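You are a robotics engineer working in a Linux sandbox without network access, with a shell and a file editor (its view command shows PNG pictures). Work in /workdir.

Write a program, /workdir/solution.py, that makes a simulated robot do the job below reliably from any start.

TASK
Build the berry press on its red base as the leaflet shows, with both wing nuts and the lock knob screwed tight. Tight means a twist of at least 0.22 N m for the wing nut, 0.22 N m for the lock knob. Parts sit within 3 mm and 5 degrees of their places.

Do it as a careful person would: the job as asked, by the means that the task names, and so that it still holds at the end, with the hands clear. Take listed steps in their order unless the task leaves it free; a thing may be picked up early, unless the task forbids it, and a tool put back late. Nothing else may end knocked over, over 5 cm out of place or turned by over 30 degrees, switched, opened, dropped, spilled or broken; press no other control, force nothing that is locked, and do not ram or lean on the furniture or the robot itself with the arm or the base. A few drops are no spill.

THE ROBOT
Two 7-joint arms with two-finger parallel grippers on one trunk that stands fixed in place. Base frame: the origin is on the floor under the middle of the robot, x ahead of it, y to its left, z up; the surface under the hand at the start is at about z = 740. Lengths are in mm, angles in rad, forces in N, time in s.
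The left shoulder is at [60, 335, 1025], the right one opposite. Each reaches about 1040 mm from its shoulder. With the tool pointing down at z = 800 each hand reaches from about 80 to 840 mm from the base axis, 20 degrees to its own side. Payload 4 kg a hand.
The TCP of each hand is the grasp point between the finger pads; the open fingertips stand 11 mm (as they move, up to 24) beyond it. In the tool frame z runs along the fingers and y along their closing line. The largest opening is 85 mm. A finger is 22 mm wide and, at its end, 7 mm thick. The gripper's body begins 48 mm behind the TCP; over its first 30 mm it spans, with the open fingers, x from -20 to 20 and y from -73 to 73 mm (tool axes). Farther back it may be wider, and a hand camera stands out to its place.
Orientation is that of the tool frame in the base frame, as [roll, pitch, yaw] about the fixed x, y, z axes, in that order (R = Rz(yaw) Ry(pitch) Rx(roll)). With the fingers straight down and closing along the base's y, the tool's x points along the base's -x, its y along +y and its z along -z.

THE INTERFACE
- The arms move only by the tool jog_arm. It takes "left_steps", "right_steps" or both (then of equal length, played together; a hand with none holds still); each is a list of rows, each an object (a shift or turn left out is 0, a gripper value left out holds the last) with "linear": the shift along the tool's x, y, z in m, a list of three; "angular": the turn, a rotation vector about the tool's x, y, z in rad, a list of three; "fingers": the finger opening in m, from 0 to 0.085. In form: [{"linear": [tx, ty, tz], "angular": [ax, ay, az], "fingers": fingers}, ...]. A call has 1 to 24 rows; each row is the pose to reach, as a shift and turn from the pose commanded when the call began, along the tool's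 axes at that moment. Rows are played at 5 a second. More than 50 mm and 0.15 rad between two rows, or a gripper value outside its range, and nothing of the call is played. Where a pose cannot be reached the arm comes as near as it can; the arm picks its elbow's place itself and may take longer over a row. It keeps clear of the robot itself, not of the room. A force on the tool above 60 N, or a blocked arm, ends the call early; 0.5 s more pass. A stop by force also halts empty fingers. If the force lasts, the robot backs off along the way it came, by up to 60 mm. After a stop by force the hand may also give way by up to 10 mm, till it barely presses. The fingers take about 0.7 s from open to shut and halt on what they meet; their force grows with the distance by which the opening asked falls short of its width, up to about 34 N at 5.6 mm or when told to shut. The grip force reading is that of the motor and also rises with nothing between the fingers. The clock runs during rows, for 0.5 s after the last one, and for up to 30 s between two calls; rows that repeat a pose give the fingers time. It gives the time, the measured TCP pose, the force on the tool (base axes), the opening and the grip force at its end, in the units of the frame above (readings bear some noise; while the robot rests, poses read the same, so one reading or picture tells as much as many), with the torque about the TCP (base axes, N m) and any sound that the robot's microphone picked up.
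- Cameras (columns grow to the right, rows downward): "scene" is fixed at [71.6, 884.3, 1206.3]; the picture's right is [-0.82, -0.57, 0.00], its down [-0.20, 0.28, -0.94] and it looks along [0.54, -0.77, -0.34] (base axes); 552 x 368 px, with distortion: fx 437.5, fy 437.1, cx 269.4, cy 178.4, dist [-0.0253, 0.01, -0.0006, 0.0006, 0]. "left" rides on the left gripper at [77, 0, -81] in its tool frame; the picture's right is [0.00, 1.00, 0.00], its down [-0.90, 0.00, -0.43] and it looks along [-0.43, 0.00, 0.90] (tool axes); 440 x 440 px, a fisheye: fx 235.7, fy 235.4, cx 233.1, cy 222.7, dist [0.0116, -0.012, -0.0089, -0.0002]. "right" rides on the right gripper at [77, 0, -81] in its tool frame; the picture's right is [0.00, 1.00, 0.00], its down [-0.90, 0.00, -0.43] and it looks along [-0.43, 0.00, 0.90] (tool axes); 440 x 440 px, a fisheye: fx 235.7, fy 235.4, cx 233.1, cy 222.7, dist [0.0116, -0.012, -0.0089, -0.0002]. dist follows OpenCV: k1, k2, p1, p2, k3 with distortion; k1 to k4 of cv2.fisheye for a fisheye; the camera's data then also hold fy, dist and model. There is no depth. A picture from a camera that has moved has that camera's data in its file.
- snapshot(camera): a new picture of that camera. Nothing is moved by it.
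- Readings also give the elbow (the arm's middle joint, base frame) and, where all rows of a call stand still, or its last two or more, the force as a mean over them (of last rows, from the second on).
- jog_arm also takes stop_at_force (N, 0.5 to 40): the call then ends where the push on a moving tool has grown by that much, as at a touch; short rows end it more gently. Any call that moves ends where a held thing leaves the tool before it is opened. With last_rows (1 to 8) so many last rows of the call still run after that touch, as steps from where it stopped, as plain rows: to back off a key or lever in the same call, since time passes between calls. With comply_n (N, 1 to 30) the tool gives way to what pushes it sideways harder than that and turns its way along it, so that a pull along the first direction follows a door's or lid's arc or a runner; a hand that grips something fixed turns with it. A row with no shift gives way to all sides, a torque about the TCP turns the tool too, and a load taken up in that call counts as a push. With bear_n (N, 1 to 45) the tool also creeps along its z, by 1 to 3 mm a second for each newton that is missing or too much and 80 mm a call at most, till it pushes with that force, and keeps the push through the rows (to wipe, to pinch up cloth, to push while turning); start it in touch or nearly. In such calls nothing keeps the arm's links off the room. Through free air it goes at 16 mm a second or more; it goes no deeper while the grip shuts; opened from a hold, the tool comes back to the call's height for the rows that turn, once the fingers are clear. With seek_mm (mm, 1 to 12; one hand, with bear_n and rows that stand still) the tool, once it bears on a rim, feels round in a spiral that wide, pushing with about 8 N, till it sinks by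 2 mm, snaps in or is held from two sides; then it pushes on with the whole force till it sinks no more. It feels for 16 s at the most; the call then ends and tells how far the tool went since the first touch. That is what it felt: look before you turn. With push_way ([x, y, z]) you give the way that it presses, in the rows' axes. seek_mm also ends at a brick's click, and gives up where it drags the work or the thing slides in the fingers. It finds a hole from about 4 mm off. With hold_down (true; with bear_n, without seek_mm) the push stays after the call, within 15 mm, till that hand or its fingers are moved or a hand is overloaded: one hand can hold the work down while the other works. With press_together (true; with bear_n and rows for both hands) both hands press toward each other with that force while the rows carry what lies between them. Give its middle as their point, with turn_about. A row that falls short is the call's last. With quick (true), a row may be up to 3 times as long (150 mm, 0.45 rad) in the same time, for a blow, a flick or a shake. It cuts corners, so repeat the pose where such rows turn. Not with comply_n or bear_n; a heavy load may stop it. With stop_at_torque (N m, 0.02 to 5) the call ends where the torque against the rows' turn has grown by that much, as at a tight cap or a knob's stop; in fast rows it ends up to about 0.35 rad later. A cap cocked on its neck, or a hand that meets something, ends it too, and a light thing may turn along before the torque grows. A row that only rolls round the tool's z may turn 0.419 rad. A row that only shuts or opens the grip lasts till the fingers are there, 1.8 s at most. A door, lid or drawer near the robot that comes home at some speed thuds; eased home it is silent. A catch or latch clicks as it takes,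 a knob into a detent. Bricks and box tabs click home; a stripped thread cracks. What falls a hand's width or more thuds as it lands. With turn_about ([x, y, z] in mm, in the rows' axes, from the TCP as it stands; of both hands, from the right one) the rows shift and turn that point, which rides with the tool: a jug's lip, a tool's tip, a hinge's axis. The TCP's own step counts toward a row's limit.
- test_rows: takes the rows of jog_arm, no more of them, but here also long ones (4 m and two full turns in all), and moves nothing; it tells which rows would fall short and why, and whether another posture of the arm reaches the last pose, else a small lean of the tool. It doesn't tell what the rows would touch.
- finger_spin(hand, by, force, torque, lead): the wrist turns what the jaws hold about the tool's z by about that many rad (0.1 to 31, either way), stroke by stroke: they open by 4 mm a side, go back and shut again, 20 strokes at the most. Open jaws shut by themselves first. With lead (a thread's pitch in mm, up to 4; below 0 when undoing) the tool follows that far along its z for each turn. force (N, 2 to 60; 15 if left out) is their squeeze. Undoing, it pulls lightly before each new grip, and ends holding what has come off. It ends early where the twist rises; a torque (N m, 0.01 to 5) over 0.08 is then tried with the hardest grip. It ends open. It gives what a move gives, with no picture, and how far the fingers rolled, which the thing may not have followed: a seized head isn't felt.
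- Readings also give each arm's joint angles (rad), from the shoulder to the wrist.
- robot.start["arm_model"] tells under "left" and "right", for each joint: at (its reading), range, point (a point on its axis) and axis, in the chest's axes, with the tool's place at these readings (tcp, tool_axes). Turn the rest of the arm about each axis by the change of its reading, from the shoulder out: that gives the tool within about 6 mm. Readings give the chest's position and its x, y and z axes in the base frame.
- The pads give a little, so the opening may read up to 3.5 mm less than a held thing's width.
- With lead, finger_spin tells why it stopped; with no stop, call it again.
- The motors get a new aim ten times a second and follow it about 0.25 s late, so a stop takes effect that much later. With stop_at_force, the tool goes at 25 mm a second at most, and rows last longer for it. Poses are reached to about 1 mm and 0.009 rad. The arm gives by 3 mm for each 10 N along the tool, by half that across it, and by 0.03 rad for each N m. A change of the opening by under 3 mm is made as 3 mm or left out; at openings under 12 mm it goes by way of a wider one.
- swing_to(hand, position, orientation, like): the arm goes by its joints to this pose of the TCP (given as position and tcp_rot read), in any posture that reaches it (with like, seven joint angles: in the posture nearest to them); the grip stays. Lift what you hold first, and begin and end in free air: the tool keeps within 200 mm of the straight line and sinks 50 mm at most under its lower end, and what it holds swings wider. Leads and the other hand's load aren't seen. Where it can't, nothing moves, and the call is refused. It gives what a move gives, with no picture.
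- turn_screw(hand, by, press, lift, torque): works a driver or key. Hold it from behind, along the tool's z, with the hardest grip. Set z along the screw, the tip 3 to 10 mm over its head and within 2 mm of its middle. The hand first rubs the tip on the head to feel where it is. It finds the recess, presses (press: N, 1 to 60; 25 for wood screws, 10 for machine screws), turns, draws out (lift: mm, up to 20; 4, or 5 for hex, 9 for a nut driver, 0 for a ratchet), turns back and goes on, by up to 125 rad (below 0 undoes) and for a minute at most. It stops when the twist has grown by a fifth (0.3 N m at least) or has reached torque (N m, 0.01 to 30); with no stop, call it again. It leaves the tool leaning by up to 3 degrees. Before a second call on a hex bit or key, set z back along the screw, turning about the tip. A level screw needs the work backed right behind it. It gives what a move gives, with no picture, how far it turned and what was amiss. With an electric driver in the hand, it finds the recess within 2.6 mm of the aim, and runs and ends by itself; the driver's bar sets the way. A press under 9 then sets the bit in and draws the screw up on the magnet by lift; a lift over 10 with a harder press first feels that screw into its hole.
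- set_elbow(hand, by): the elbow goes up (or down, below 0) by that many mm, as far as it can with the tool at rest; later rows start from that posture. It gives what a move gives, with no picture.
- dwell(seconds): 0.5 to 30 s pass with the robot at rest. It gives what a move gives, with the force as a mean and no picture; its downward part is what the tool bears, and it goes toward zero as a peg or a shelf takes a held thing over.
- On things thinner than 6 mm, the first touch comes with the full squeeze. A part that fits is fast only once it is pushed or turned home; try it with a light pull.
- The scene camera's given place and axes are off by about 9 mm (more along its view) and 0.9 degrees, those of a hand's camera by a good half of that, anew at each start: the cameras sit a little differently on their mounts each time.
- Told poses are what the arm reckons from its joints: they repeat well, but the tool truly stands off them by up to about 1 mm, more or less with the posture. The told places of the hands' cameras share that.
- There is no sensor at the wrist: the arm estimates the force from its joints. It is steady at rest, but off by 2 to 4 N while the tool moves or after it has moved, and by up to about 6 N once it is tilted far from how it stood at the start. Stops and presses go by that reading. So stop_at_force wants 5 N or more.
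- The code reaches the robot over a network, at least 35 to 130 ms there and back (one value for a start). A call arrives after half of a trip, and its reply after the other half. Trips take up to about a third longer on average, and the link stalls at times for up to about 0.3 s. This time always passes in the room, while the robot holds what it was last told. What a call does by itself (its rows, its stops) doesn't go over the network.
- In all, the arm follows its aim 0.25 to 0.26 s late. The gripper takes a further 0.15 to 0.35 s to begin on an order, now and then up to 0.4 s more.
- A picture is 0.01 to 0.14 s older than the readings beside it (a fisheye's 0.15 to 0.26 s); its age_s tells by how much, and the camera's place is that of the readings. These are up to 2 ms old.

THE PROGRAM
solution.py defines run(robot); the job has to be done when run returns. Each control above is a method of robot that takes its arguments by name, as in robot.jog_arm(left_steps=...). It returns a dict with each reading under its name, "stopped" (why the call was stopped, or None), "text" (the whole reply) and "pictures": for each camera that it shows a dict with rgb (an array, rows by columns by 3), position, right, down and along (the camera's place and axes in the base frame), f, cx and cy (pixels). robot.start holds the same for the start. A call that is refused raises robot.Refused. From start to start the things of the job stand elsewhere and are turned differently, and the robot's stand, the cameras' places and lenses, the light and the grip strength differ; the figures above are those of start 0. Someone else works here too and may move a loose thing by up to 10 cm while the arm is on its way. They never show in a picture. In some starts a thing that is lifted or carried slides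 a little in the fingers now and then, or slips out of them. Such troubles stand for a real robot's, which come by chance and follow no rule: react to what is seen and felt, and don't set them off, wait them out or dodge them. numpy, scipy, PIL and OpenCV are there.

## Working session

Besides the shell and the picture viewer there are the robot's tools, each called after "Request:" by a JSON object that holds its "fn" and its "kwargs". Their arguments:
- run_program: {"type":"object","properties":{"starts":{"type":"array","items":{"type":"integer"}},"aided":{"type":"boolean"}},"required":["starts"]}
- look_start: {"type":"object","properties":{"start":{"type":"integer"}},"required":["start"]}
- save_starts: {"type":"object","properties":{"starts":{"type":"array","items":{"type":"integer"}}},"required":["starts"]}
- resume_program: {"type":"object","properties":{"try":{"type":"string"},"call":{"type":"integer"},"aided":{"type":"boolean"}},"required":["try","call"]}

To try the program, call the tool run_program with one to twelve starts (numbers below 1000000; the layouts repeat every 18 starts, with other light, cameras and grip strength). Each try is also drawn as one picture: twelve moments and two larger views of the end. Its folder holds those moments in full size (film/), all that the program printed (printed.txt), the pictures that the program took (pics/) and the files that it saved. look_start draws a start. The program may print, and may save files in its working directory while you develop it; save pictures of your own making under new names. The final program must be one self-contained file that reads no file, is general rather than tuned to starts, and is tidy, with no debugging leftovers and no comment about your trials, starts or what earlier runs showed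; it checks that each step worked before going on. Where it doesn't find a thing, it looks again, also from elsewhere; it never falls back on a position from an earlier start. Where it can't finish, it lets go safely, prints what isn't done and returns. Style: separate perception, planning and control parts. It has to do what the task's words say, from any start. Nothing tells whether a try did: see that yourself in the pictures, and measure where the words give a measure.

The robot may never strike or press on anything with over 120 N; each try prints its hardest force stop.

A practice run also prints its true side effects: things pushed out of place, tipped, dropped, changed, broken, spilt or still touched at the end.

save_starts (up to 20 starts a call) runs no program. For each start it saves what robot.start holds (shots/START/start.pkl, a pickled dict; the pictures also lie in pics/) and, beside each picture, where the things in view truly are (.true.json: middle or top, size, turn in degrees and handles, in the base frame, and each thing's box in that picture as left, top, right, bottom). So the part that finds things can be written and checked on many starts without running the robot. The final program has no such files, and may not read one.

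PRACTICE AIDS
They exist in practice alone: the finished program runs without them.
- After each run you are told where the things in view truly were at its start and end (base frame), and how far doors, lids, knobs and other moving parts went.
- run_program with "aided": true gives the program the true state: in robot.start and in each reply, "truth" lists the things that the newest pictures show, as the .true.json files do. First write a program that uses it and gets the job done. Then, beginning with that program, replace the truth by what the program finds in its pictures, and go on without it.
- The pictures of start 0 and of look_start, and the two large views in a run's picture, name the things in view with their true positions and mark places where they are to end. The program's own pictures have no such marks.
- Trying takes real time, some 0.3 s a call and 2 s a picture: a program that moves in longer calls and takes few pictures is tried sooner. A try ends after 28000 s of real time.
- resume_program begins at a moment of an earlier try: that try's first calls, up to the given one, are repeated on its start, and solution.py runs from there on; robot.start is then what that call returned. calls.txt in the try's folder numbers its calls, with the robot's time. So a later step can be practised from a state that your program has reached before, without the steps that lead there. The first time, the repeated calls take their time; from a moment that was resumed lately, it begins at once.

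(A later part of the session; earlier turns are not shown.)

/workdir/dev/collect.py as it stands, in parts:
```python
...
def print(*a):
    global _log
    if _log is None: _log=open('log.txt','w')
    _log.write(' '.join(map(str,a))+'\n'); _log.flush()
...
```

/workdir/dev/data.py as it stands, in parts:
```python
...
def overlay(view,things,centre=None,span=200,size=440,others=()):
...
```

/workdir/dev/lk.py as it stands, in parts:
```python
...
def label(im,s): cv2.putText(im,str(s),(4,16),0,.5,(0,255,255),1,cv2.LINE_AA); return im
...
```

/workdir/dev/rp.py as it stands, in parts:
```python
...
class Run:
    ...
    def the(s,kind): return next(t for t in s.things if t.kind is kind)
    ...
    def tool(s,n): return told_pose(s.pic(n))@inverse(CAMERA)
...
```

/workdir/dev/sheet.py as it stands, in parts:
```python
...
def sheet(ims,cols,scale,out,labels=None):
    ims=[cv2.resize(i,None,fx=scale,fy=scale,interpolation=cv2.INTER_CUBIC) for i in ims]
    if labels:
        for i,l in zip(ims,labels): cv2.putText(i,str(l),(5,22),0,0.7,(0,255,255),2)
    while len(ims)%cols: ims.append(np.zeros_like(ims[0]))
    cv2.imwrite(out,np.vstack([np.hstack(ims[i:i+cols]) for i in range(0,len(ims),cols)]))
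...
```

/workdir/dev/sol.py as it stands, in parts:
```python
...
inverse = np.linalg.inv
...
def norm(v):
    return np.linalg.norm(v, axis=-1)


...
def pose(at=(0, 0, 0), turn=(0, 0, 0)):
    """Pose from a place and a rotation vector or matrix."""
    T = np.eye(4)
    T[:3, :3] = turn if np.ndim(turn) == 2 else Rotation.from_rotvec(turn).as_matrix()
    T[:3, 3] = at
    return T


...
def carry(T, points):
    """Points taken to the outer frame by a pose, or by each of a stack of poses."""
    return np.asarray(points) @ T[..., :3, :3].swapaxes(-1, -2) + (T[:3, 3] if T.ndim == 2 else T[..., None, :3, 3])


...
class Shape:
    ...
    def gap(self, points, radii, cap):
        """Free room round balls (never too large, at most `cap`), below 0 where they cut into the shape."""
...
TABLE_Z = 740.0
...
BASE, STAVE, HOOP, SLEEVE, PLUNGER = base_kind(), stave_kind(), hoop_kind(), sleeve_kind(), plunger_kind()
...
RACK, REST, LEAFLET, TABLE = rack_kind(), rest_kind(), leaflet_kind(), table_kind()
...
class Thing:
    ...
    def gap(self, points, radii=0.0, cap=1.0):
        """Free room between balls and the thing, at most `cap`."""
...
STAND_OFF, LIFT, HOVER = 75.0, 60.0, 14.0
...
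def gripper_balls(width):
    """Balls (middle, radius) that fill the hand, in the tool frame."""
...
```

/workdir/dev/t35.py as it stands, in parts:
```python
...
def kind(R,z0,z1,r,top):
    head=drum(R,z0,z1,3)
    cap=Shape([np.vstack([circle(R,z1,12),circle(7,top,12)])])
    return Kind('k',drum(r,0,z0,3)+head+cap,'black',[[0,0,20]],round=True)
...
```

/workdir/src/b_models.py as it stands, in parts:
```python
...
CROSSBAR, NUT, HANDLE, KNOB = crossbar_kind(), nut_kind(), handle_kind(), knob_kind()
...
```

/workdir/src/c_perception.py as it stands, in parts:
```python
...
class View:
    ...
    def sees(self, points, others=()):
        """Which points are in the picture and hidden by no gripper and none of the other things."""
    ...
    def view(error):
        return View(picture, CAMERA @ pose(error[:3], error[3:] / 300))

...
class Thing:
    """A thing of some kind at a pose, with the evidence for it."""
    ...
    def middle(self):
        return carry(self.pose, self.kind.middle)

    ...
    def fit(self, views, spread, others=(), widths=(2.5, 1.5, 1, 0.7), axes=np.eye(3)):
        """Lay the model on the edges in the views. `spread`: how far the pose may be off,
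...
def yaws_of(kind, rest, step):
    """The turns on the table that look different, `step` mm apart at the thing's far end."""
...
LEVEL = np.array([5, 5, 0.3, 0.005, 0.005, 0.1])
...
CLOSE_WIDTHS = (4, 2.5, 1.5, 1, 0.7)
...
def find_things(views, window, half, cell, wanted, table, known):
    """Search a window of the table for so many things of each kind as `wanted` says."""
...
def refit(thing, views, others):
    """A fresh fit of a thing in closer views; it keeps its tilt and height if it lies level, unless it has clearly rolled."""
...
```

View /workdir/view/a.png

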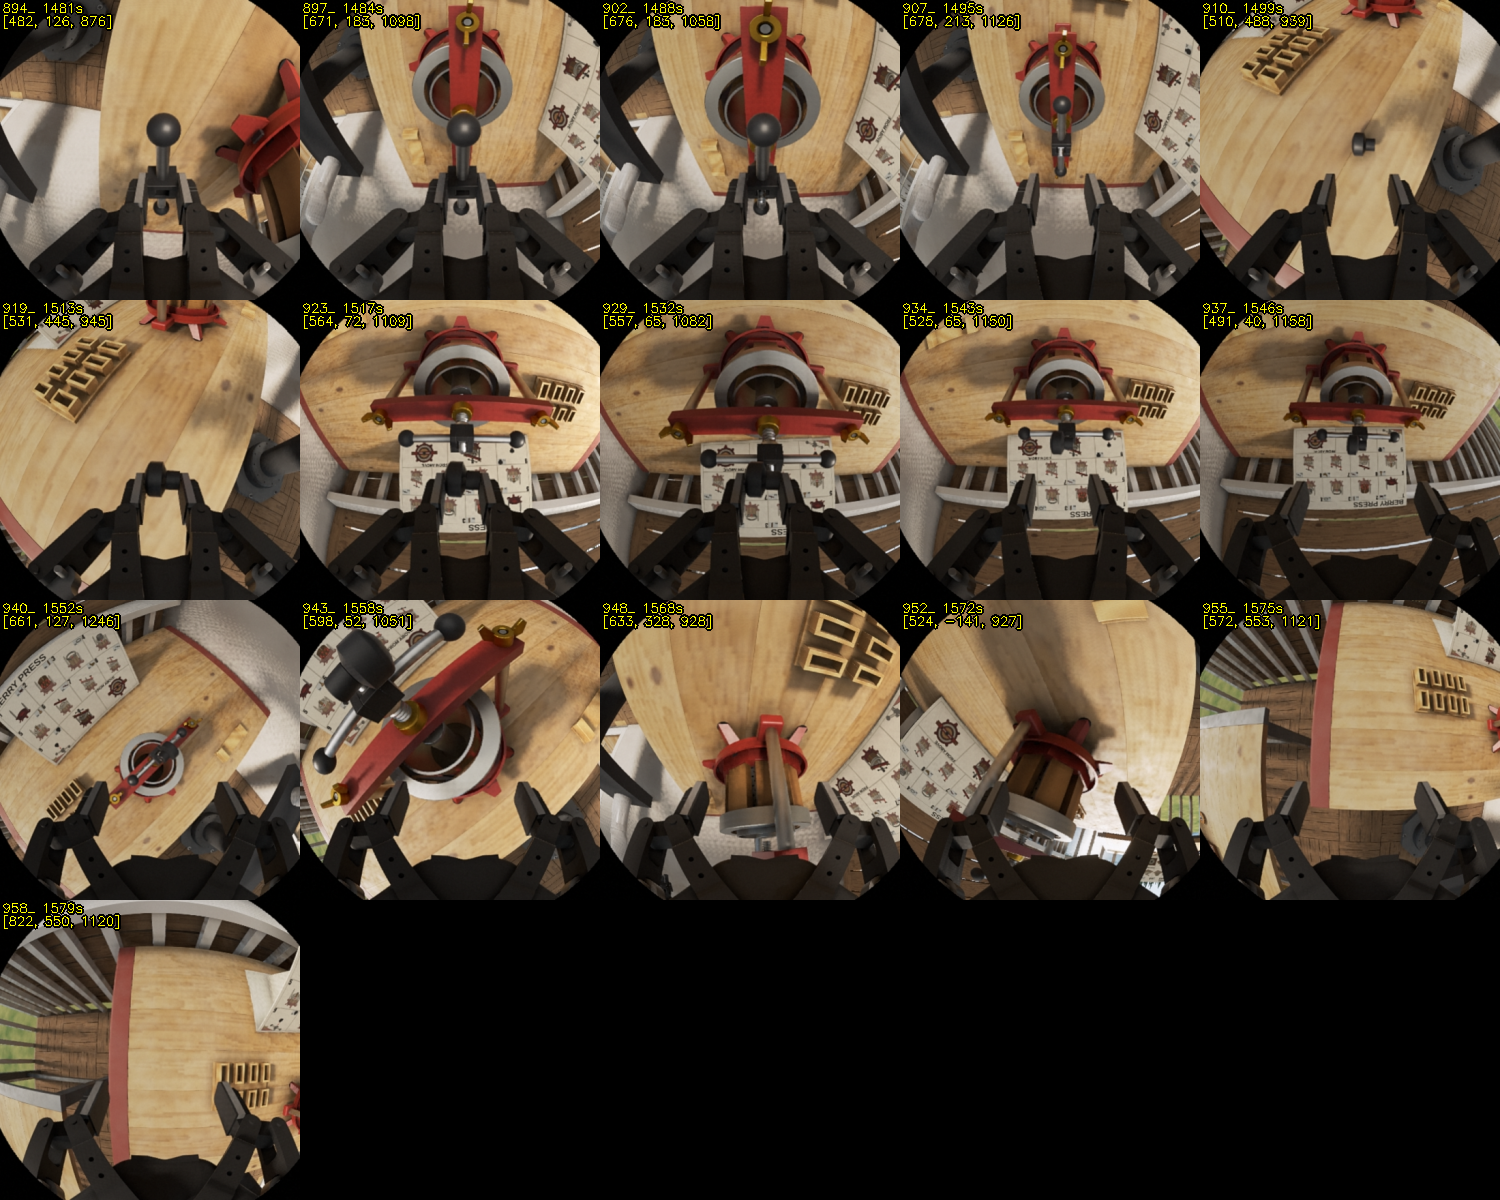

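View /workdir/view/b.png

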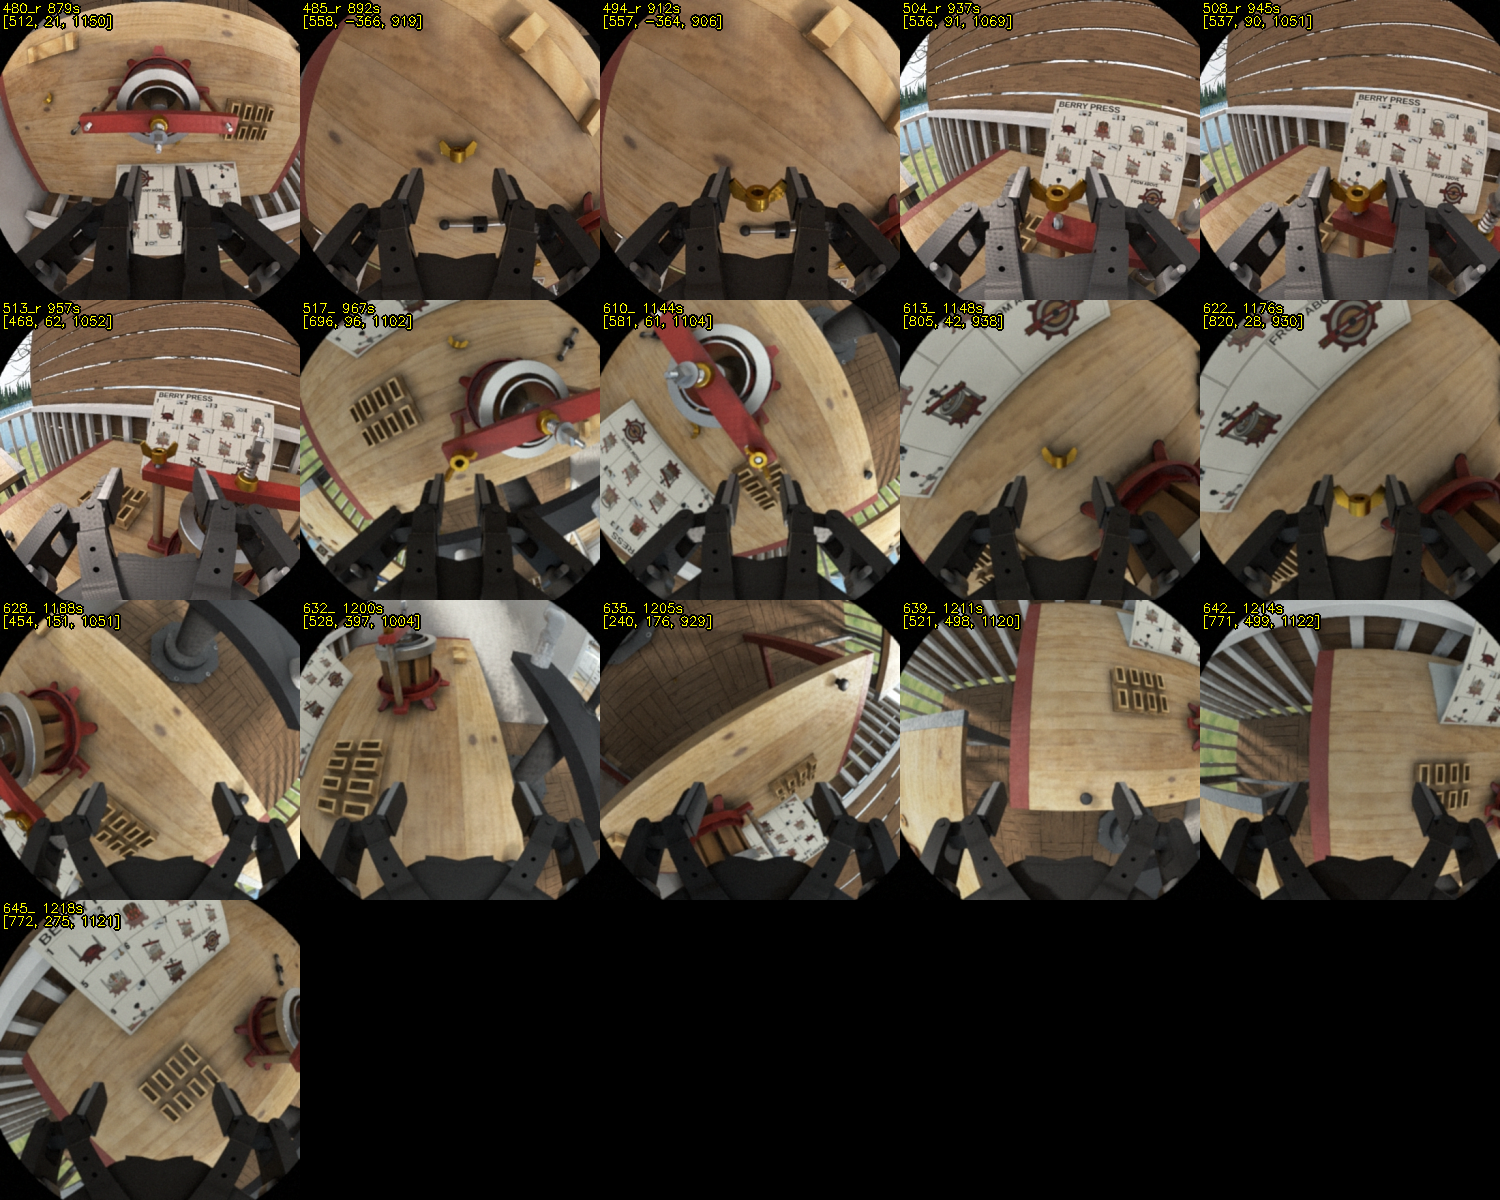

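```bash
cd /workdir/dev; sed -n 135,197p ../src/b_models.py | head -40; sed -n 405,507p ../src/c_perception.py; cat > g3.py <<'EOF'
from rp import *
r=Run('030_start4076'); k=r.the(KNOB); print(k.pose, k.middle)
ims=[]
for n in r.files:
    if n>915: break
    v=r.view(n)
    if v.sees(k.middle[None]).all() and norm(v.eye-k.middle)<480:
        ims.append(label(overlay(v,[],centre=k.middle,span=160,size=150),n))
print(len(ims)); sheet(ims[-60:],10,'a')
EOF
python3 g3.py
```

```text
def knob_kind():
    dome = Shape([np.vstack([circle(14.4, 24.1, 12), circle(7, 27.5, 12)])])
    core = np.vstack([circle(10, 20, 6), [[0, 0, 20], [0, 0, 5]]])
    return Kind('lock knob', drum(7.7, 0, 13.8, 3) + drum(14.4, 13.8, 24.1, 3) + dome, 'black', core,
                rests=[(0, 0, 0), X * np.pi, Y * 1.12], round=True)


def rack_kind():
    socket = box(-12.5, 12.5, -24.4, 24.4, 9.6, 31.6).plain()
    socket += lines(oblong(-12.5, 12.5, -24.4, 24.4, 31.6), 9, True) + lines(oblong(-7.3, 7.3, -19.3, 19.3, 31.6), 9, True)
    sockets = (socket.moved(pose(at)) for at in lattice([-63, -21, 21, 63], [-34, 34], [0]))
    return Kind('rack', sum(sockets, box(-81.5, 81.5, -62, 62, 0, 9.6, 12)), None,
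                lattice([-70, 0, 70], [-50, 0, 50], [5]), twins=[HALF_TURN])


def rest_kind():
    shape = box(-81, 81, -24, 24, 0, 5) + box(59, 81, -24, 24, 5, 25).repeated(2)
    return Kind('rest', shape, None, lattice([-70, -25, 25, 70], [-18, 18], [3]), twins=[HALF_TURN])


def leaflet_kind():
    sheet = pose([0, 0, 19], Y * 0.59)
    edges = lines([[0, -210, 150], [0, -210, 0], [0, 210, 0], [0, 210, 150]], 15).moved(sheet)
    stand = np.vstack([oblong(0, 170, -210, 210, 0), carry(sheet, lattice([0], [-210, 210], [0, 297]))])
    return Kind('leaflet', Shape([stand]) + edges, 'steel', carry(sheet, lattice([0], [-200, -105, 0, 105, 200], [8, 95])))


def table_kind():
    x, y = TABLE_HALF
    strips = lines([[-x, 560, 0], [x, 560, 0]], 15).repeated(2)
    return Kind('table', box(-x, x, -y, y, -30, 0).plain() + lines(oblong(-x, x, -y, y, 0), 15, True) + strips, None, [0, 0, -9])


BASE, STAVE, HOOP, SLEEVE, PLUNGER = base_kind(), stave_kind(), hoop_kind(), sleeve_kind(), plunger_kind()
CROSSBAR, NUT, HANDLE, KNOB = crossbar_kind(), nut_kind(), handle_kind(), knob_kind()
RACK, REST, LEAFLET, TABLE = rack_kind(), rest_kind(), leaflet_kind(), table_kind()
STOCK = {BASE: 1, HOOP: 1, CROSSBAR: 1, SLEEVE: 1, PLUNGER: 1, RACK: 1, HANDLE: 1, KNOB: 1, NUT: 2, STAVE: 8, REST: 1}


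CLOSE_WIDTHS = (4, 2.5, 1.5, 1, 0.7)


def nearest_views(views, point, most=5):
    """The nearest views that have the point in their frame."""
    views = [view for view in views if view.in_frame(view.project(point))]
    return sorted(views, key=lambda view: norm(view.eye - point))[:most]


def clashes(thing, others):
    """Whether the thing would stand inside the table or one of the others."""
    skin = carry(thing.pose, thing.kind.skin)
    if skin[:, 2].min() < TABLE_Z - 5:
        return True
    for other in others:
        if norm(other.middle - thing.middle) < other.kind.radius + thing.kind.radius:
            deep = -7 if other.kind in (REST, LEAFLET) and thing.score > 0.52 else -3
            inner = (other.gap(np.vstack([skin, carry(thing.pose, thing.kind.core)])) < deep).sum()
            inner += (thing.gap(carry(other.pose, np.vstack([other.kind.skin, other.kind.core]))) < deep).sum()
            if inner > 3 or norm(other.middle - thing.middle) < 10 and other.kind is thing.kind:
                return True
    return False


def best_fit(kind, T, views, others, widths=(2.5, 1.5, 1, 0.7)):
    """Fit a guess, level as it is unless it clearly fits better when let loose."""
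    thing = Thing(kind, T)
    views = nearest_views(views, thing.middle)
    thing.fit(views, LEVEL, others, widths)
    if kind.leans and len(views) > 1 and thing.score > 0.2:
        loose = Thing(kind, T).fit(views, LOOSE, others, widths[:1] + widths)
        if loose.score > thing.score + 0.02:
            thing = loose
    if kind is BASE and thing.score > 0.3:
        turns = [Thing(kind, thing.pose @ pose(turn=Z * k * np.pi / 4)).judge(views, others) for k in range(8)]
        thing = max(turns, key=lambda t: t.score).fit(views, LEVEL, others, widths[1:])
    thing.views = views
    return thing


def reconsider(thing, others):
    """Try a doubtful fit in the poses that it is easily mistaken for; a small thing in all the ways it can lie."""
    kind, views = thing.kind, thing.views
    guesses = [(thing.pose @ mistake, LOOSE) for mistake in kind.mistakes]
    guesses += [(pose([*thing.middle[:2], TABLE_Z], Z * yaw) @ rest, LEVEL)
                for rest in kind.rests if kind.radius < 30 for yaw in yaws_of(kind, rest, 14)]
    for T, spread in guesses if 0.2 < thing.score < 0.56 and len(views) > 1 else ():
        other = Thing(kind, T).fit(views, spread, others, CLOSE_WIDTHS)
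        if other.score > max(thing.score + 0.02, 0.4 * (spread is LEVEL)) and not clashes(other, others):
            other.views, thing = views, other
    return thing


def shake(thing, others, rounds):
    """Try to better a doubtful fit from disturbed poses."""
    random = np.random.RandomState(1)
    for _ in range(rounds):
        T = shifted(turned(thing.pose, random.randn(3) * 0.12, thing.middle), random.randn(3) * 4)
        other = Thing(thing.kind, T).fit(thing.views, LOOSE, others)
        if other.score > thing.score + 0.005 and not clashes(other, others):
            other.views, thing = thing.views, other
    return thing


def plausible(kind, T, table, others):
    """Whether a guess has its weight over the table and is not for the most part inside another thing."""
    core = carry(T, kind.core)
    on_table = (abs(carry(inverse(table.pose), core.mean(0))[:2]) < TABLE_HALF).all()
    return on_table and not any((other.gap(core) < 0).mean() > 0.3 for other in others)


def least_score(thing):
    """The score from which a fit is believed. It is higher where no colour backs it, and for staves,
    for which wood grain and wooden holders are easily taken."""
    return 0.42 if thing.kind is STAVE or not len(thing.kind.tinted(thing.pose)) else 0.3


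def find_things(views, window, half, cell, wanted, table, known):
    """Search a window of the table for so many things of each kind as `wanted` says."""
    found = []
    for least, leaning in ((0.56, False), (0.52, True), (0, True)):
        missing = {kind: count - sum(t.kind is kind for t in found) for kind, count in wanted.items()}
        if not any(missing.values()):
            break
        evidence = Evidence(views, window, half, cell, table, known + found)
        fits = []
        for kind, count in missing.items():
            if count:
                guesses = evidence.search(kind, kind.rests + leaning * kind.leans, count + 3)
                guesses = [T for T in guesses if plausible(kind, T, table, known + found)]
                tried = [best_fit(kind, T, views, known + found) for T in guesses[:count + 1 + len(kind.rests) + 9 * leaning]]
                tried.sort(key=lambda t: -t.score)
                fits += [reconsider(t, known + found) if leaning and k < count + 2 else t for k, t in enumerate(tried)]
        for thing in sorted(fits, key=lambda t: -t.score):
            if missing[thing.kind] and thing.shown > 0.1 and plausible(thing.kind, thing.pose, table, known + found):
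                if leaning and thing.kind.leans and 0.35 < thing.score < 0.62 and len(thing.views) > 1:
                    thing = shake(thing, known + found, 6)
                if thing.score > max(least, least_score(thing)) and not clashes(thing, known + found):
                    found.append(thing)
                    missing[thing.kind] -= 1
    return found


[[  1.     0.    -0.   616.29]
 [ -0.     1.     0.   485.3 ]
 [  0.    -0.     1.   740.  ]
 [  0.     0.     0.     1.  ]] [616.29 485.3  753.75]
31
```

View /workdir/view/a.png

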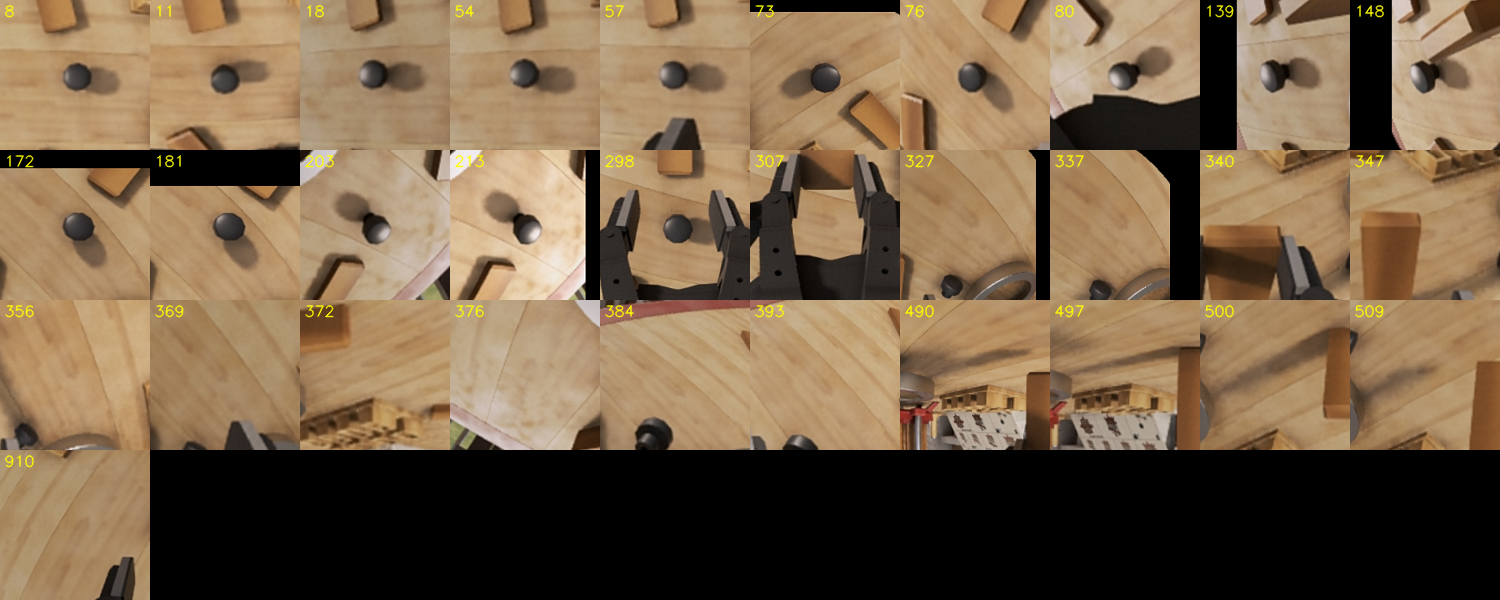

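```bash
cd /workdir/dev; sed -n 175,197p ../src/b_models.py; cat > g4.py <<'EOF'
from rp import *
r=Run('030_start4076'); k=r.the(KNOB)
T=r.tool(298); print(T, np.degrees(np.arccos(-T[2,2])))
G=T@pose(Z*STAND_OFF)
print('knob in tool',carry(inverse(G),k.middle))
for w in (36,44,52,60,70):
    b=gripper_balls(w); print(w,k.gap(carry(G,b[:,:3]),b[:,3],20).min())
print(r.tool(307))
ims=[]
for n in (298,307,327,337,356,384,393,910,919):
    ims.append(label(overlay(r.view(n),[k] if n==298 else []),n))
sheet(ims,3,'a')
EOF
python3 g4.py
```

```text
def fingertip(width):
    """How far the fingertips stand beyond the TCP at this opening."""
    return np.sqrt(57.5 ** 2 - (37 - (85.4 - width) / 2) ** 2) - 33


def finger_links(width):
    """One finger's links as (y, z) end points with their half widths in x."""
    y, tip = width / 2, fingertip(width)
    elbow = np.interp(width, [0, 36, 56, 85], [55, 60, 62, 62]), np.interp(width, [0, 36, 56, 85], [-62, -72, -77, -87])
    return [((y + 13, tip - 42), (y + 26, tip - 50), 14), ((y + 26, tip - 52), elbow, 14),
            ((13, -77), (y + 7.5, tip - 44.5), 19.5), (elbow, (31, -84), 14)]


@functools.lru_cache(maxsize=None)
def gripper_shape(width):
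    """The part of the gripper that can hide things from a camera, in the tool frame."""
    y, tip = width / 2, fingertip(width)
    solids = [lattice([-11, 11], [y, y + 7], [tip - 37.5, tip]), lattice([-8, 8], [y + 6, y + 13.5], [tip - 45, tip - 6])]
    for a, b, half in finger_links(width):
        solids.append(np.array([[x, end[0] + dy, end[1] + dz] for x in (-half, half) for end in (a, b)
                                for dy, dz, _ in circle(6.5, 0, 6)]))
    palm = np.vstack([oblong(-15, 15, -23, 23, -48), oblong(-22, 22, -42, 42, -80), oblong(-38, 38, -42, 42, -105)])
    return Shape(solids).repeated(2) + Shape([palm]) + drum(45, -330, -105).plain()
[[  0.84   0.25   0.49 638.47]
 [  0.21  -0.97   0.13 493.88]
 [  0.5   -0.    -0.86 833.96]
 [  0.     0.     0.     1.  ]] 30.204547194568626
knob in tool [-60.76   2.94 -17.57]
36 20.0
44 20.0
52 20.0
60 20.0
70 20.0
[[  0.84   0.25   0.49 673.05]
 [  0.22  -0.97   0.13 500.71]
 [  0.5    0.    -0.86 832.38]
 [  0.     0.     0.     1.  ]]
```

View /workdir/view/a.png

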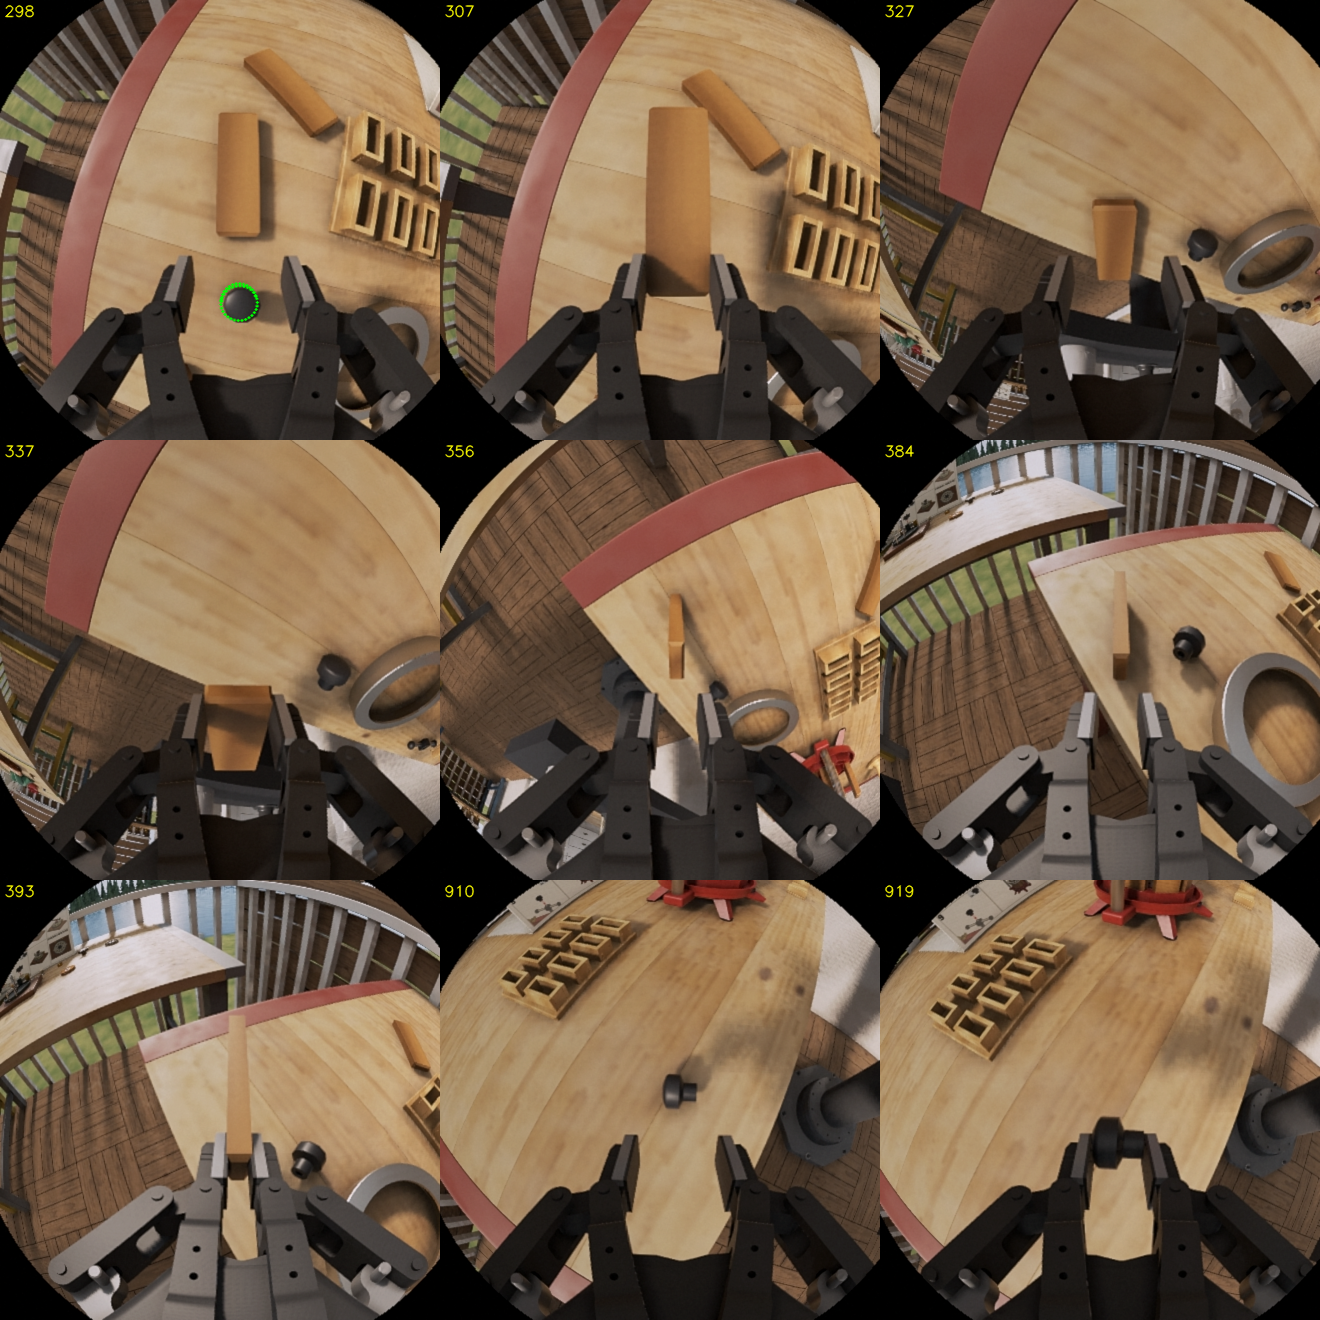

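```bash
cd /workdir/dev; grep -n "KNOB" ../src/d_planning.py; grep -n "def grasps_of" -A72 ../src/d_planning.py; cat > g5.py <<'EOF'
from rp import *
r=Run('030_start4076')
for n in (347,356,369,372,376,384,910,919,923):
    T=r.tool(n); print(n,T[:3,3],T[:3,2],round(np.degrees(np.arccos(-T[2,2]))))
known=[t for t in r.things if t.kind in (BASE,HOOP,RACK,LEAFLET)]
V=[r.view(n,85,True) for n in (369,372,376)]
F=find_things(V,pose([490,430,740]),np.array([150,150]),2.0,{KNOB:1,STAVE:1},r.table,known)
for t in F: print(t.kind.name,t.middle,t.pose[:3,2],t.score,t.support)
k=[t for t in F if t.kind is KNOB][0]
v=r.view(910,45)
f=refit(k,[v],known); print('refit',f.middle,f.pose[:3,2],f.support,f.score)
for i,rest in enumerate(KNOB.rests):
    fits=[Thing(KNOB,pose([*k.middle[:2],TABLE_Z],Z*yaw)@rest).fit([v],LEVEL,known,CLOSE_WIDTHS) for yaw in yaws_of(KNOB,rest,14)]
    b=max(fits,key=lambda t:t.score); print(i,len(fits),b.middle,b.pose[:3,2],b.support,b.score)
EOF
python3 g5.py; grep -n "^FLAT\|^LEVEL\|^LOOSE\|FLAT," ../src/c_perception.py | head -4; sed -n 392,403p ../src/c_perception.py
```

```text
269:         KNOB: Seat(CROSSBAR, 95.5, 3.5, (0.5,))}
303:          KNOB: Twist(7, 23, 40, (13, 10), (0, np.pi), 0.9, False)}
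192:def grasps_of(kind):
193-    """The grasps on a kind of thing, leaving out those that its symmetry repeats."""
194-    def upright(rows, tilt_cost):
195-        return [(G, width, opening, cost + tilt_cost * np.arccos(np.clip(-G[2, 2], -1, 1))) for G, width, opening, cost in rows]
196-
197-    few, many = [0, -12, 12, -24, 24, -36, 36], [0, 12, 24, 36, 48, 60, 75, 90]
198-    if kind is STAVE:
199-        rows = (pinches(kind, [Z * 55], Y, -Z, 36, range(0, 40, 10), (6, 9, 14), (7, 14))
200-                + pinches(kind, [Z * 46], X, -Z, 12, range(0, 90, 10), (8, 14), (10,), 240)
201-                + pinches(kind, [Z * 0, Z * 25], X, -Z, 12, (60, 90), (8,), (10,), 240))
202-        for tilt in (20, 30, 38, 45, 52, 60, 70, 80, 90):
203-            corner = 11 * heading(np.radians(tilt))
204-            spots = [X * (corner[0] - 4.2) + Z * (corner[1] + lowest) for lowest in (46, 42, 37, 31, 24, 10, -11)]
205-            rows += pinches(kind, spots, Y, -Z, 36, [tilt], [0], (7, 14))
206-        foot = lattice([-6, 6], [-18, 18], [-50, -65, -80])
207-        rows = [(G, width, opening, cost + 1.5 * (1 - in_sight(carry(inverse(G), foot), width).mean())
208-                 + 2 * ramp(norm((G @ CAMERA)[:2, 3]), 70, 20)) for G, width, opening, cost in rows]
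209-    elif kind is HOOP:
210-        rows = upright(pinches(kind, [X * 62.8 + Z * 21], X, -Z, 19, few, (6, 8), (12,), 12), 1)
211-    elif kind is SLEEVE:
212-        rows = upright(pinches(kind, [X * 44.2 + Z * 121], X, -Z, 4.6, few + [-50, 50, -65, 65], (5, 8), (12,), 30), 1)
213-    elif kind is PLUNGER:
214-        rows = upright(pinches(kind, [Z * 116], X, -Z, 31, many, (6, 12), (8, 16), 90), 1)
215-    elif kind is CROSSBAR:
216-        rows = upright(pinches(kind, [Z * 78], X, -Z, 10, many[:5], (4, 6.5), (16,), 110)
217-                       + pinches(kind, [Z * 78], Y, -Z, 10, many[:5], (4, 6.5), (16,), 110, cost=0.6)
218-                       + pinches(kind, [Z * 83.5], X, -Z, 10, (90,), (5.5,), (20,), 110, cost=0.8)
219-                       + pinches(kind, [Z * 84.7], X, -Z, 10, (75,), (7,), (20,), 110, cost=0.8), 1)
220-        # A bar that lies on its side is taken by its square with the pads' corners, so that it can swing down past the collar.
221-        rows = [(G, *more, turned(G, -X * 1.45 * (G[2, 2] > -0.5), carry(G, pivot(kind, G, 10)))) for G, *more in rows]
222-    elif kind is NUT:
223-        rows = upright(pinches(kind, [Z * 20.5], X, -Z, 43.6, (0, 12, 24, 156, 168, 180), (7, 10), (10,), 4), 1)
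224-        rows += pinches(kind, [Z * 6.5], Y, -Z, 18.4, (0, 20, 35, 145, 160, 180), (3,), (12,), 40, cost=5)
225-        for lean in (0, 8, -8, 16, -16, 25, -25, 35):
226-            spot = Y * (8.5 - 11 * abs(np.sin(np.radians(lean)))) + Z * (20.5 - 5 * np.sign(lean))
227-            level = pinches(kind, [spot], X, -Z, 43.6, [90 - lean], [0], (10,), 4, cost=abs(lean) / 5)
228-            rolls = () if lean else (NUT_ROLL, -NUT_ROLL)
229-            rows += level + [(pose(turn=Z * roll) @ G, 42, 54, cost + 1) for G, _, _, cost in level for roll in rolls]
230-    elif kind is HANDLE:
231-        rolls = [Rotation.from_rotvec(X * roll).apply([Y, -Z]) for roll in (1.25, np.pi / 2, np.pi - 1.25)]
232-        rows = upright(pinches(kind, [Z * 9.25], Y, -Z, 23, many[:5], (2, 5, 7), (14,), 200)
233-                       + pinches(kind, [Z * 9.25], Z, -Y, 18.5, many[:3], (5, 8), (14,), 200), 1)
234-        rows += [row for y, z in rolls for row in pinches(kind, [X * 27 + Z * 9.25], y, z, 7.6, (0, 20), (7, 9), (10,), 40, cost=2)]
235-    else:
236-        rows = upright(pinches(kind, [Z * 19], X, -Z, 29, many + [110, 135, 160, 180], (4, 7), (14,), 50), 1)
237-        rows += pinches(kind, [Z * 15.5], X, -Z, 29, (118, 125, 132), (3, 5), (14,), 25, cost=3)
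238-        rows = [(G, width, opening, cost + 2 * ramp(unit((G @ CAMERA)[:3, 3])[2], 0.8, 0.9)) for G, width, opening, cost in rows]
239-    return Grasps(*zip(*rows))
240-
241-
242-def turns_of(kind):
243-    """The turns of a thing in itself that leave it as good for a grasp or a seat."""
244-    return np.array([pose(turn=Z * k * np.pi / 12) @ twin for k in range(24 if kind.round else 1) for twin in kind.twins])
245-
246-
247-class Seat:
248-    """Where a part goes: `on` what, how high over that thing's origin, how far above this it first
249-    meets the press (`entry`) and is clear of it all round, and where the hand may let go (the first is best).
250-    A long part tilts rather than slides where it sticks; it is dabbed down at spots `dabs` apart."""
251-
252-    def __init__(self, on, height, entry, releases, clear=None, dabs=None):
253-        self.on, self.height, self.entry, self.releases, self.dabs = on, height, entry, releases, dabs
254-        self.clear = clear or entry + HOVER
255-
256-    def places(self, seats, costs):
257-        """The poses in which to let go over these seats, their costs, and the rise from there to the hover."""
258-        places = np.concatenate([shifted(seats, Z * release) for release in self.releases])
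259-        return places, np.concatenate([costs + k for k in range(len(self.releases))]), self.clear - self.releases[0]
260-
261-
262-SEATS = {STAVE: Seat(BASE, 97.5, 23, (13, 15.5), clear=128, dabs=2.6),
263-         HOOP: Seat(BASE, 136, 19, (7, 10)),
264-         SLEEVE: Seat(BASE, 40, 119, (5, 9), dabs=1.6),
347 [465.14 618.16 873.47] [ 0.82 -0.46 -0.34] 70
356 [552.75 585.92 934.55] [-0.09 -0.14 -0.99] 10
369 [547.27 594.7  956.02] [ 0.17  0.11 -0.98] 12
372 [417.57 660.84 892.71] [ 0.42 -0.25 -0.87] 29
376 [555.88 418.29 890.77] [ 0.09  0.52 -0.85] 32
384 [432.42 379.99 804.06] [ 0.42  0.76 -0.5 ] 60
910 [506.54 493.93 827.53] [ 0.3  -0.57 -0.76] 40
919 [528.34 451.36 833.54] [ 0.3  -0.57 -0.76] 40
923 [ 666.71   70.82 1065.51] [ 0.4  -0.01 -0.92] 24
stave [493.67 489.43 756.96] [ 0.49  0.87 -0.01] 0.6543966585221868 0.6543966585221868
lock knob [535.26 435.14 753.38] [-0.42  0.79  0.44] 0.32263238404408157 0.41244238172977726
refit [536.34 434.4  753.38] [-0.63  0.64  0.44] 0.36377620275472844 0.3039545976198863
0 1 [534.68 432.61 753.7 ] [-0.  0.  1.] 0.44917000467873724 0.3508379248280429
1 1 [539.09 436.15 753.81] [-0.  0. -1.] 0.3117584993858201 0.2476108097346412
2 8 [532.47 434.55 752.98] [0.73 0.53 0.44] 0.5081588501446324 0.4498253761838423
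402:LEVEL = np.array([5, 5, 0.3, 0.005, 0.005, 0.1])
403:FLAT = np.array([5, 5, 0.002, 1e-5, 1e-5, 0.1])
404:LOOSE = np.array([5, 5, 6, 0.2, 0.2, 0.1])
578:        level = Thing(thing.kind, T).fit(thing.views, FLAT, others)
def yaws_of(kind, rest, step):
    """The turns on the table that look different, `step` mm apart at the thing's far end."""
    if kind.round and abs(rest[2, 2]) > 0.99:
        return [0.0]
    twice = any(np.allclose(HALF_TURN @ rest, rest @ twin, atol=0.1) for twin in kind.twins)
    span = np.pi if twice else 2 * np.pi
    far = min(norm(carry(rest, kind.corners)[:, :2]).max(), 90)
    return np.linspace(0, span, int(span * far / step) + 1, endpoint=False)


LEVEL = np.array([5, 5, 0.3, 0.005, 0.005, 0.1])
FLAT = np.array([5, 5, 0.002, 1e-5, 1e-5, 0.1])
```

```bash
cd /workdir/dev; grep -n "    def " ../src/d_planning.py | sed -n 18,80p | tr '\n' ' ' | sed 's/    def //g' | cut -c1-2500; echo; awk '/def route\(/,/def vantage/' ../src/d_planning.py | head -120; awk '$2>1120 && $2<1200' ../runs/030_start4083/calls.txt | tr '\n' ';'
```

```text
256:places(self, seats, costs): 288:__init__(self, sink, centre, opening, depths, rolls, window, fork): 292:turned(self, tool, centre, angle): 295:rehearsal(self, tool, centre): 322:__init__(self, **columns): 325:__len__(self): 328:__bool__(self): 331:__getitem__(self, rows): 334:cheapest_first(self): 341:__init__(self, table, arms): 346:parking(self, chain): 354:without(self, *things): 357:gap(self, points, radii, skip=(), cap=8.0): 370:hand_gap(self, tools, widths, skip=(), cap=8.0): 378:arm_gap(self, arm, postures, tools, parked=False): 390:reachable(self, arm, tools, detours=()): 415:ways(self, kind, places, costs, grasps, *demands, **more): 427:free(self, ways, rise, arms, skip=(), slide=np.zeros(3), margin=1.0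): 446:way_out(self, thing): 461:spots(self, kind, near, drops=(0,)): 482:best_pick(self, thing, places, costs, rise): 505:covered(self, thing, poses): 510:wriggle(self, thing, tool, width): 538:best_pull(self, thing): 553:grasp_costs(self, thing, poses, slide=np.zeros(3)): 565:hemmed_in(self, thing, base): 576:inset(self, points): 580:awkward(self, thing, T): 589:shoves(self, thing): 610:best_shove(self, thing): 623:behind(self, thing, contact, way, opening): 641:best_twist(self, thing, centre, twist): 660:lack(self, arm, tools, height): 665:hoisted(self, arm, tools, height): 672:vias(self, arm, posture, height, fold, tuck): 682:risk(self, arm, path, width): 696:arm_is_free(self, arm, postures, tools): 700:follows(self, arm, posture, tools): 705:route(self, arm, goal, posture, onward, width): 733:swing_price(self, arm, vias, goal, width): 737:detours(self, arm, posture): 750:way_to_the_open(self, arm, width): 761:best_jog(self, arm, lines, posture, onward, width): 773:vantage(self, arms, eyes, aims, costs, width=85): 789:overhead(self, arms, eye): 795:viewpoint(self, arms, target, distance, used, skip=(), width=85): 

    def route(self, arm, goal, posture, onward, width):
        """A free way to the goal from which the arm can follow the onward poses; None if there is none.
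        It is a path to jog or, where that ends in a poor posture, stops (pose, posture) to swing through."""
        chain, onward = arm.chain, stepped([goal, *onward], STEP, TURN) if len(onward) else []
        options, strains = (part[0] for part in chain.postures(goal[None]))
        posture = options[(norm(options - posture) + np.where(np.isfinite(strains), 0, 1)).argmin()]
        for _ in range(4):
            posture = chain.nearer(posture, goal, 0.7)[0]
        arc = chain.arc([arm.posture, posture], arm.pose, goal)[1]
        lines = [[arm.pose, *self.hoisted(arm, arc, height), goal] for height in TRAVEL_HEIGHTS]
        path, drift = self.best_jog(arm, lines + [[arm.pose, goal]] * int(norm(turn_between(arm.pose, goal)) < 1), posture, onward, width)
        if drift < 170:
            return path, []
        swings = [self.vias(arm, posture, height, fold, 0) for height in TRAVEL_HEIGHTS for fold in (0, 0.7)]
        swings += [self.vias(arm, posture, height, 0.7, tuck) for height in TRAVEL_HEIGHTS[3::2] for tuck in (0.5, 1)]
        other, drift = self.best_jog(arm, [chain.arc(vias, arm.pose, goal)[1] for vias in swings], posture, onward, width)
        if drift < 170:
            return other, []
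        jog = next(((path, []) for path in (path, other) if path is not None), None)
        if self.follows(arm, posture, [goal, *onward]) is not None:
            for batch in itertools.chain([swings], () if jog else self.detours(arm, posture)):
                prices = [self.swing_price(arm, vias, goal, width) for vias in batch]
                if np.isfinite(min(prices)):
                    vias = batch[np.argmin(prices)]
                    vias = vias[1:-1][(norm(np.diff(vias, axis=0)) > 0.05)[:-1]]
                    return [], [*zip(chain.forward(vias)[0], vias), (goal, posture)]
        return jog

    def swing_price(self, arm, vias, goal, width):
        postures, tools = arm.chain.arc(vias, arm.pose, goal)
        return len(tools) + self.risk(arm, tools, width) if self.arm_is_free(arm, postures, tools) else np.inf

    def detours(self, arm, posture):
        """Batches of ever wider ways round to a posture, each through two random postures that are well in the open."""
        chain, random = arm.chain, np.random.RandomState(len(self.failures))
        for spread in (0.25, 0.4, 0.55, 0.7, 0.9):
            stops = []
            for shares in ((0, 0.4), (0.6, 1)):
                tries = arm.posture + random.uniform(*shares, (300, 1)) * (posture - arm.posture) + spread * random.randn(300, 7)
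                tries = np.clip(tries, chain.low + 0.25, chain.high - 0.15)
                tools = chain.forward(tries)[0]
                room = np.minimum(self.arm_gap(arm, tries, tools), self.hand_gap(tools, 85, cap=60)) - self.lack(arm, tools, 150) / 3
                stops.append(tries[np.argsort(-room, kind='stable')[:50]])
            yield [np.array([arm.posture, *pair, posture]) for pair in zip(*stops)]

    def way_to_the_open(self, arm, width):
        """A path to jog toward the free air before the arm's shoulder, from where routes are easier; None if there is none."""
        down = turned(arm.pose, unit(np.cross(arm.pose[:3, 2], -Z)) * np.arccos(np.clip(-arm.pose[2, 2], -1, 1)), arm.pose[:3, 3])
        for share, righted in ((1, 1), (1, 0.5), (1, 0), (0.5, 0.5), (0.5, 0), (0.25, 0)):
            goal = shifted(blend(arm.pose, down, righted), share * (arm.chain.shoulder + [380, 0, 90] - arm.pose[:3, 3]))
            lines = [[arm.pose, shifted(arm.pose, Z * up), goal] for up in (0, 80, 160)]
            path = self.best_jog(arm, lines, arm.posture, [], width)[0]
            if path is not None:
                return path
        return None

    def best_jog(self, arm, lines, posture, onward, width):
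        """The cheapest of the lines that the arm can follow, and how far its elbow ends from where the posture has it."""
        paths = [stepped(line, STEP, TURN) for line in lines]
        prices = [len(path) + self.risk(arm, path, width) for path in paths]
        for k in np.argsort(prices)[:min(np.isfinite(prices).sum(), 3)]:
            postures = self.follows(arm, arm.posture, [arm.pose, *paths[k], *onward])
            if postures is not None:
                there, wanted = arm.chain.elbows(np.array([postures[len(paths[k])], posture]))
                cramped = arm.chain.slack(postures[len(paths[k]):]) < min(arm.chain.slack(posture) - 0.1, 0.15)
                return paths[k], norm(there - wanted) * (len(paths[k]) > 5) + 200 * cramped
        return None, np.inf

    def vantage(self, arms, eyes, aims, costs, width=85):
596 1121.0 s jog_arm;597 1122.2 s dwell;598 1122.3 s snapshot;599 1125.1 s jog_arm;600 1126.3 s dwell;601 1126.4 s snapshot;602 1131.5 s jog_arm;603 1135.3 s jog_arm;604 1136.5 s dwell;605 1136.6 s snapshot;606 1138.7 s jog_arm;607 1139.8 s dwell;608 1140.0 s snapshot;609 1142.8 s jog_arm;610 1144.0 s dwell;611 1144.1 s snapshot;612 1146.8 s jog_arm;613 1148.0 s dwell;614 1148.1 s snapshot;615 1156.6 s jog_arm;616 1157.7 s dwell;617 1157.8 s snapshot;618 1163.2 s jog_arm;619 1164.4 s dwell;620 1164.5 s snapshot;621 1170.5 s jog_arm;622 1176.1 s jog_arm;623 1177.2 s dwell;624 1177.3 s snapshot;625 1182.1 s jog_arm;626 1183.3 s dwell;627 1183.4 s snapshot;628 1188.3 s jog_arm;629 1189.5 s dwell;630 1189.6 s snapshot;631 1195.5 s jog_arm;632 1199.6 s jog_arm;
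```

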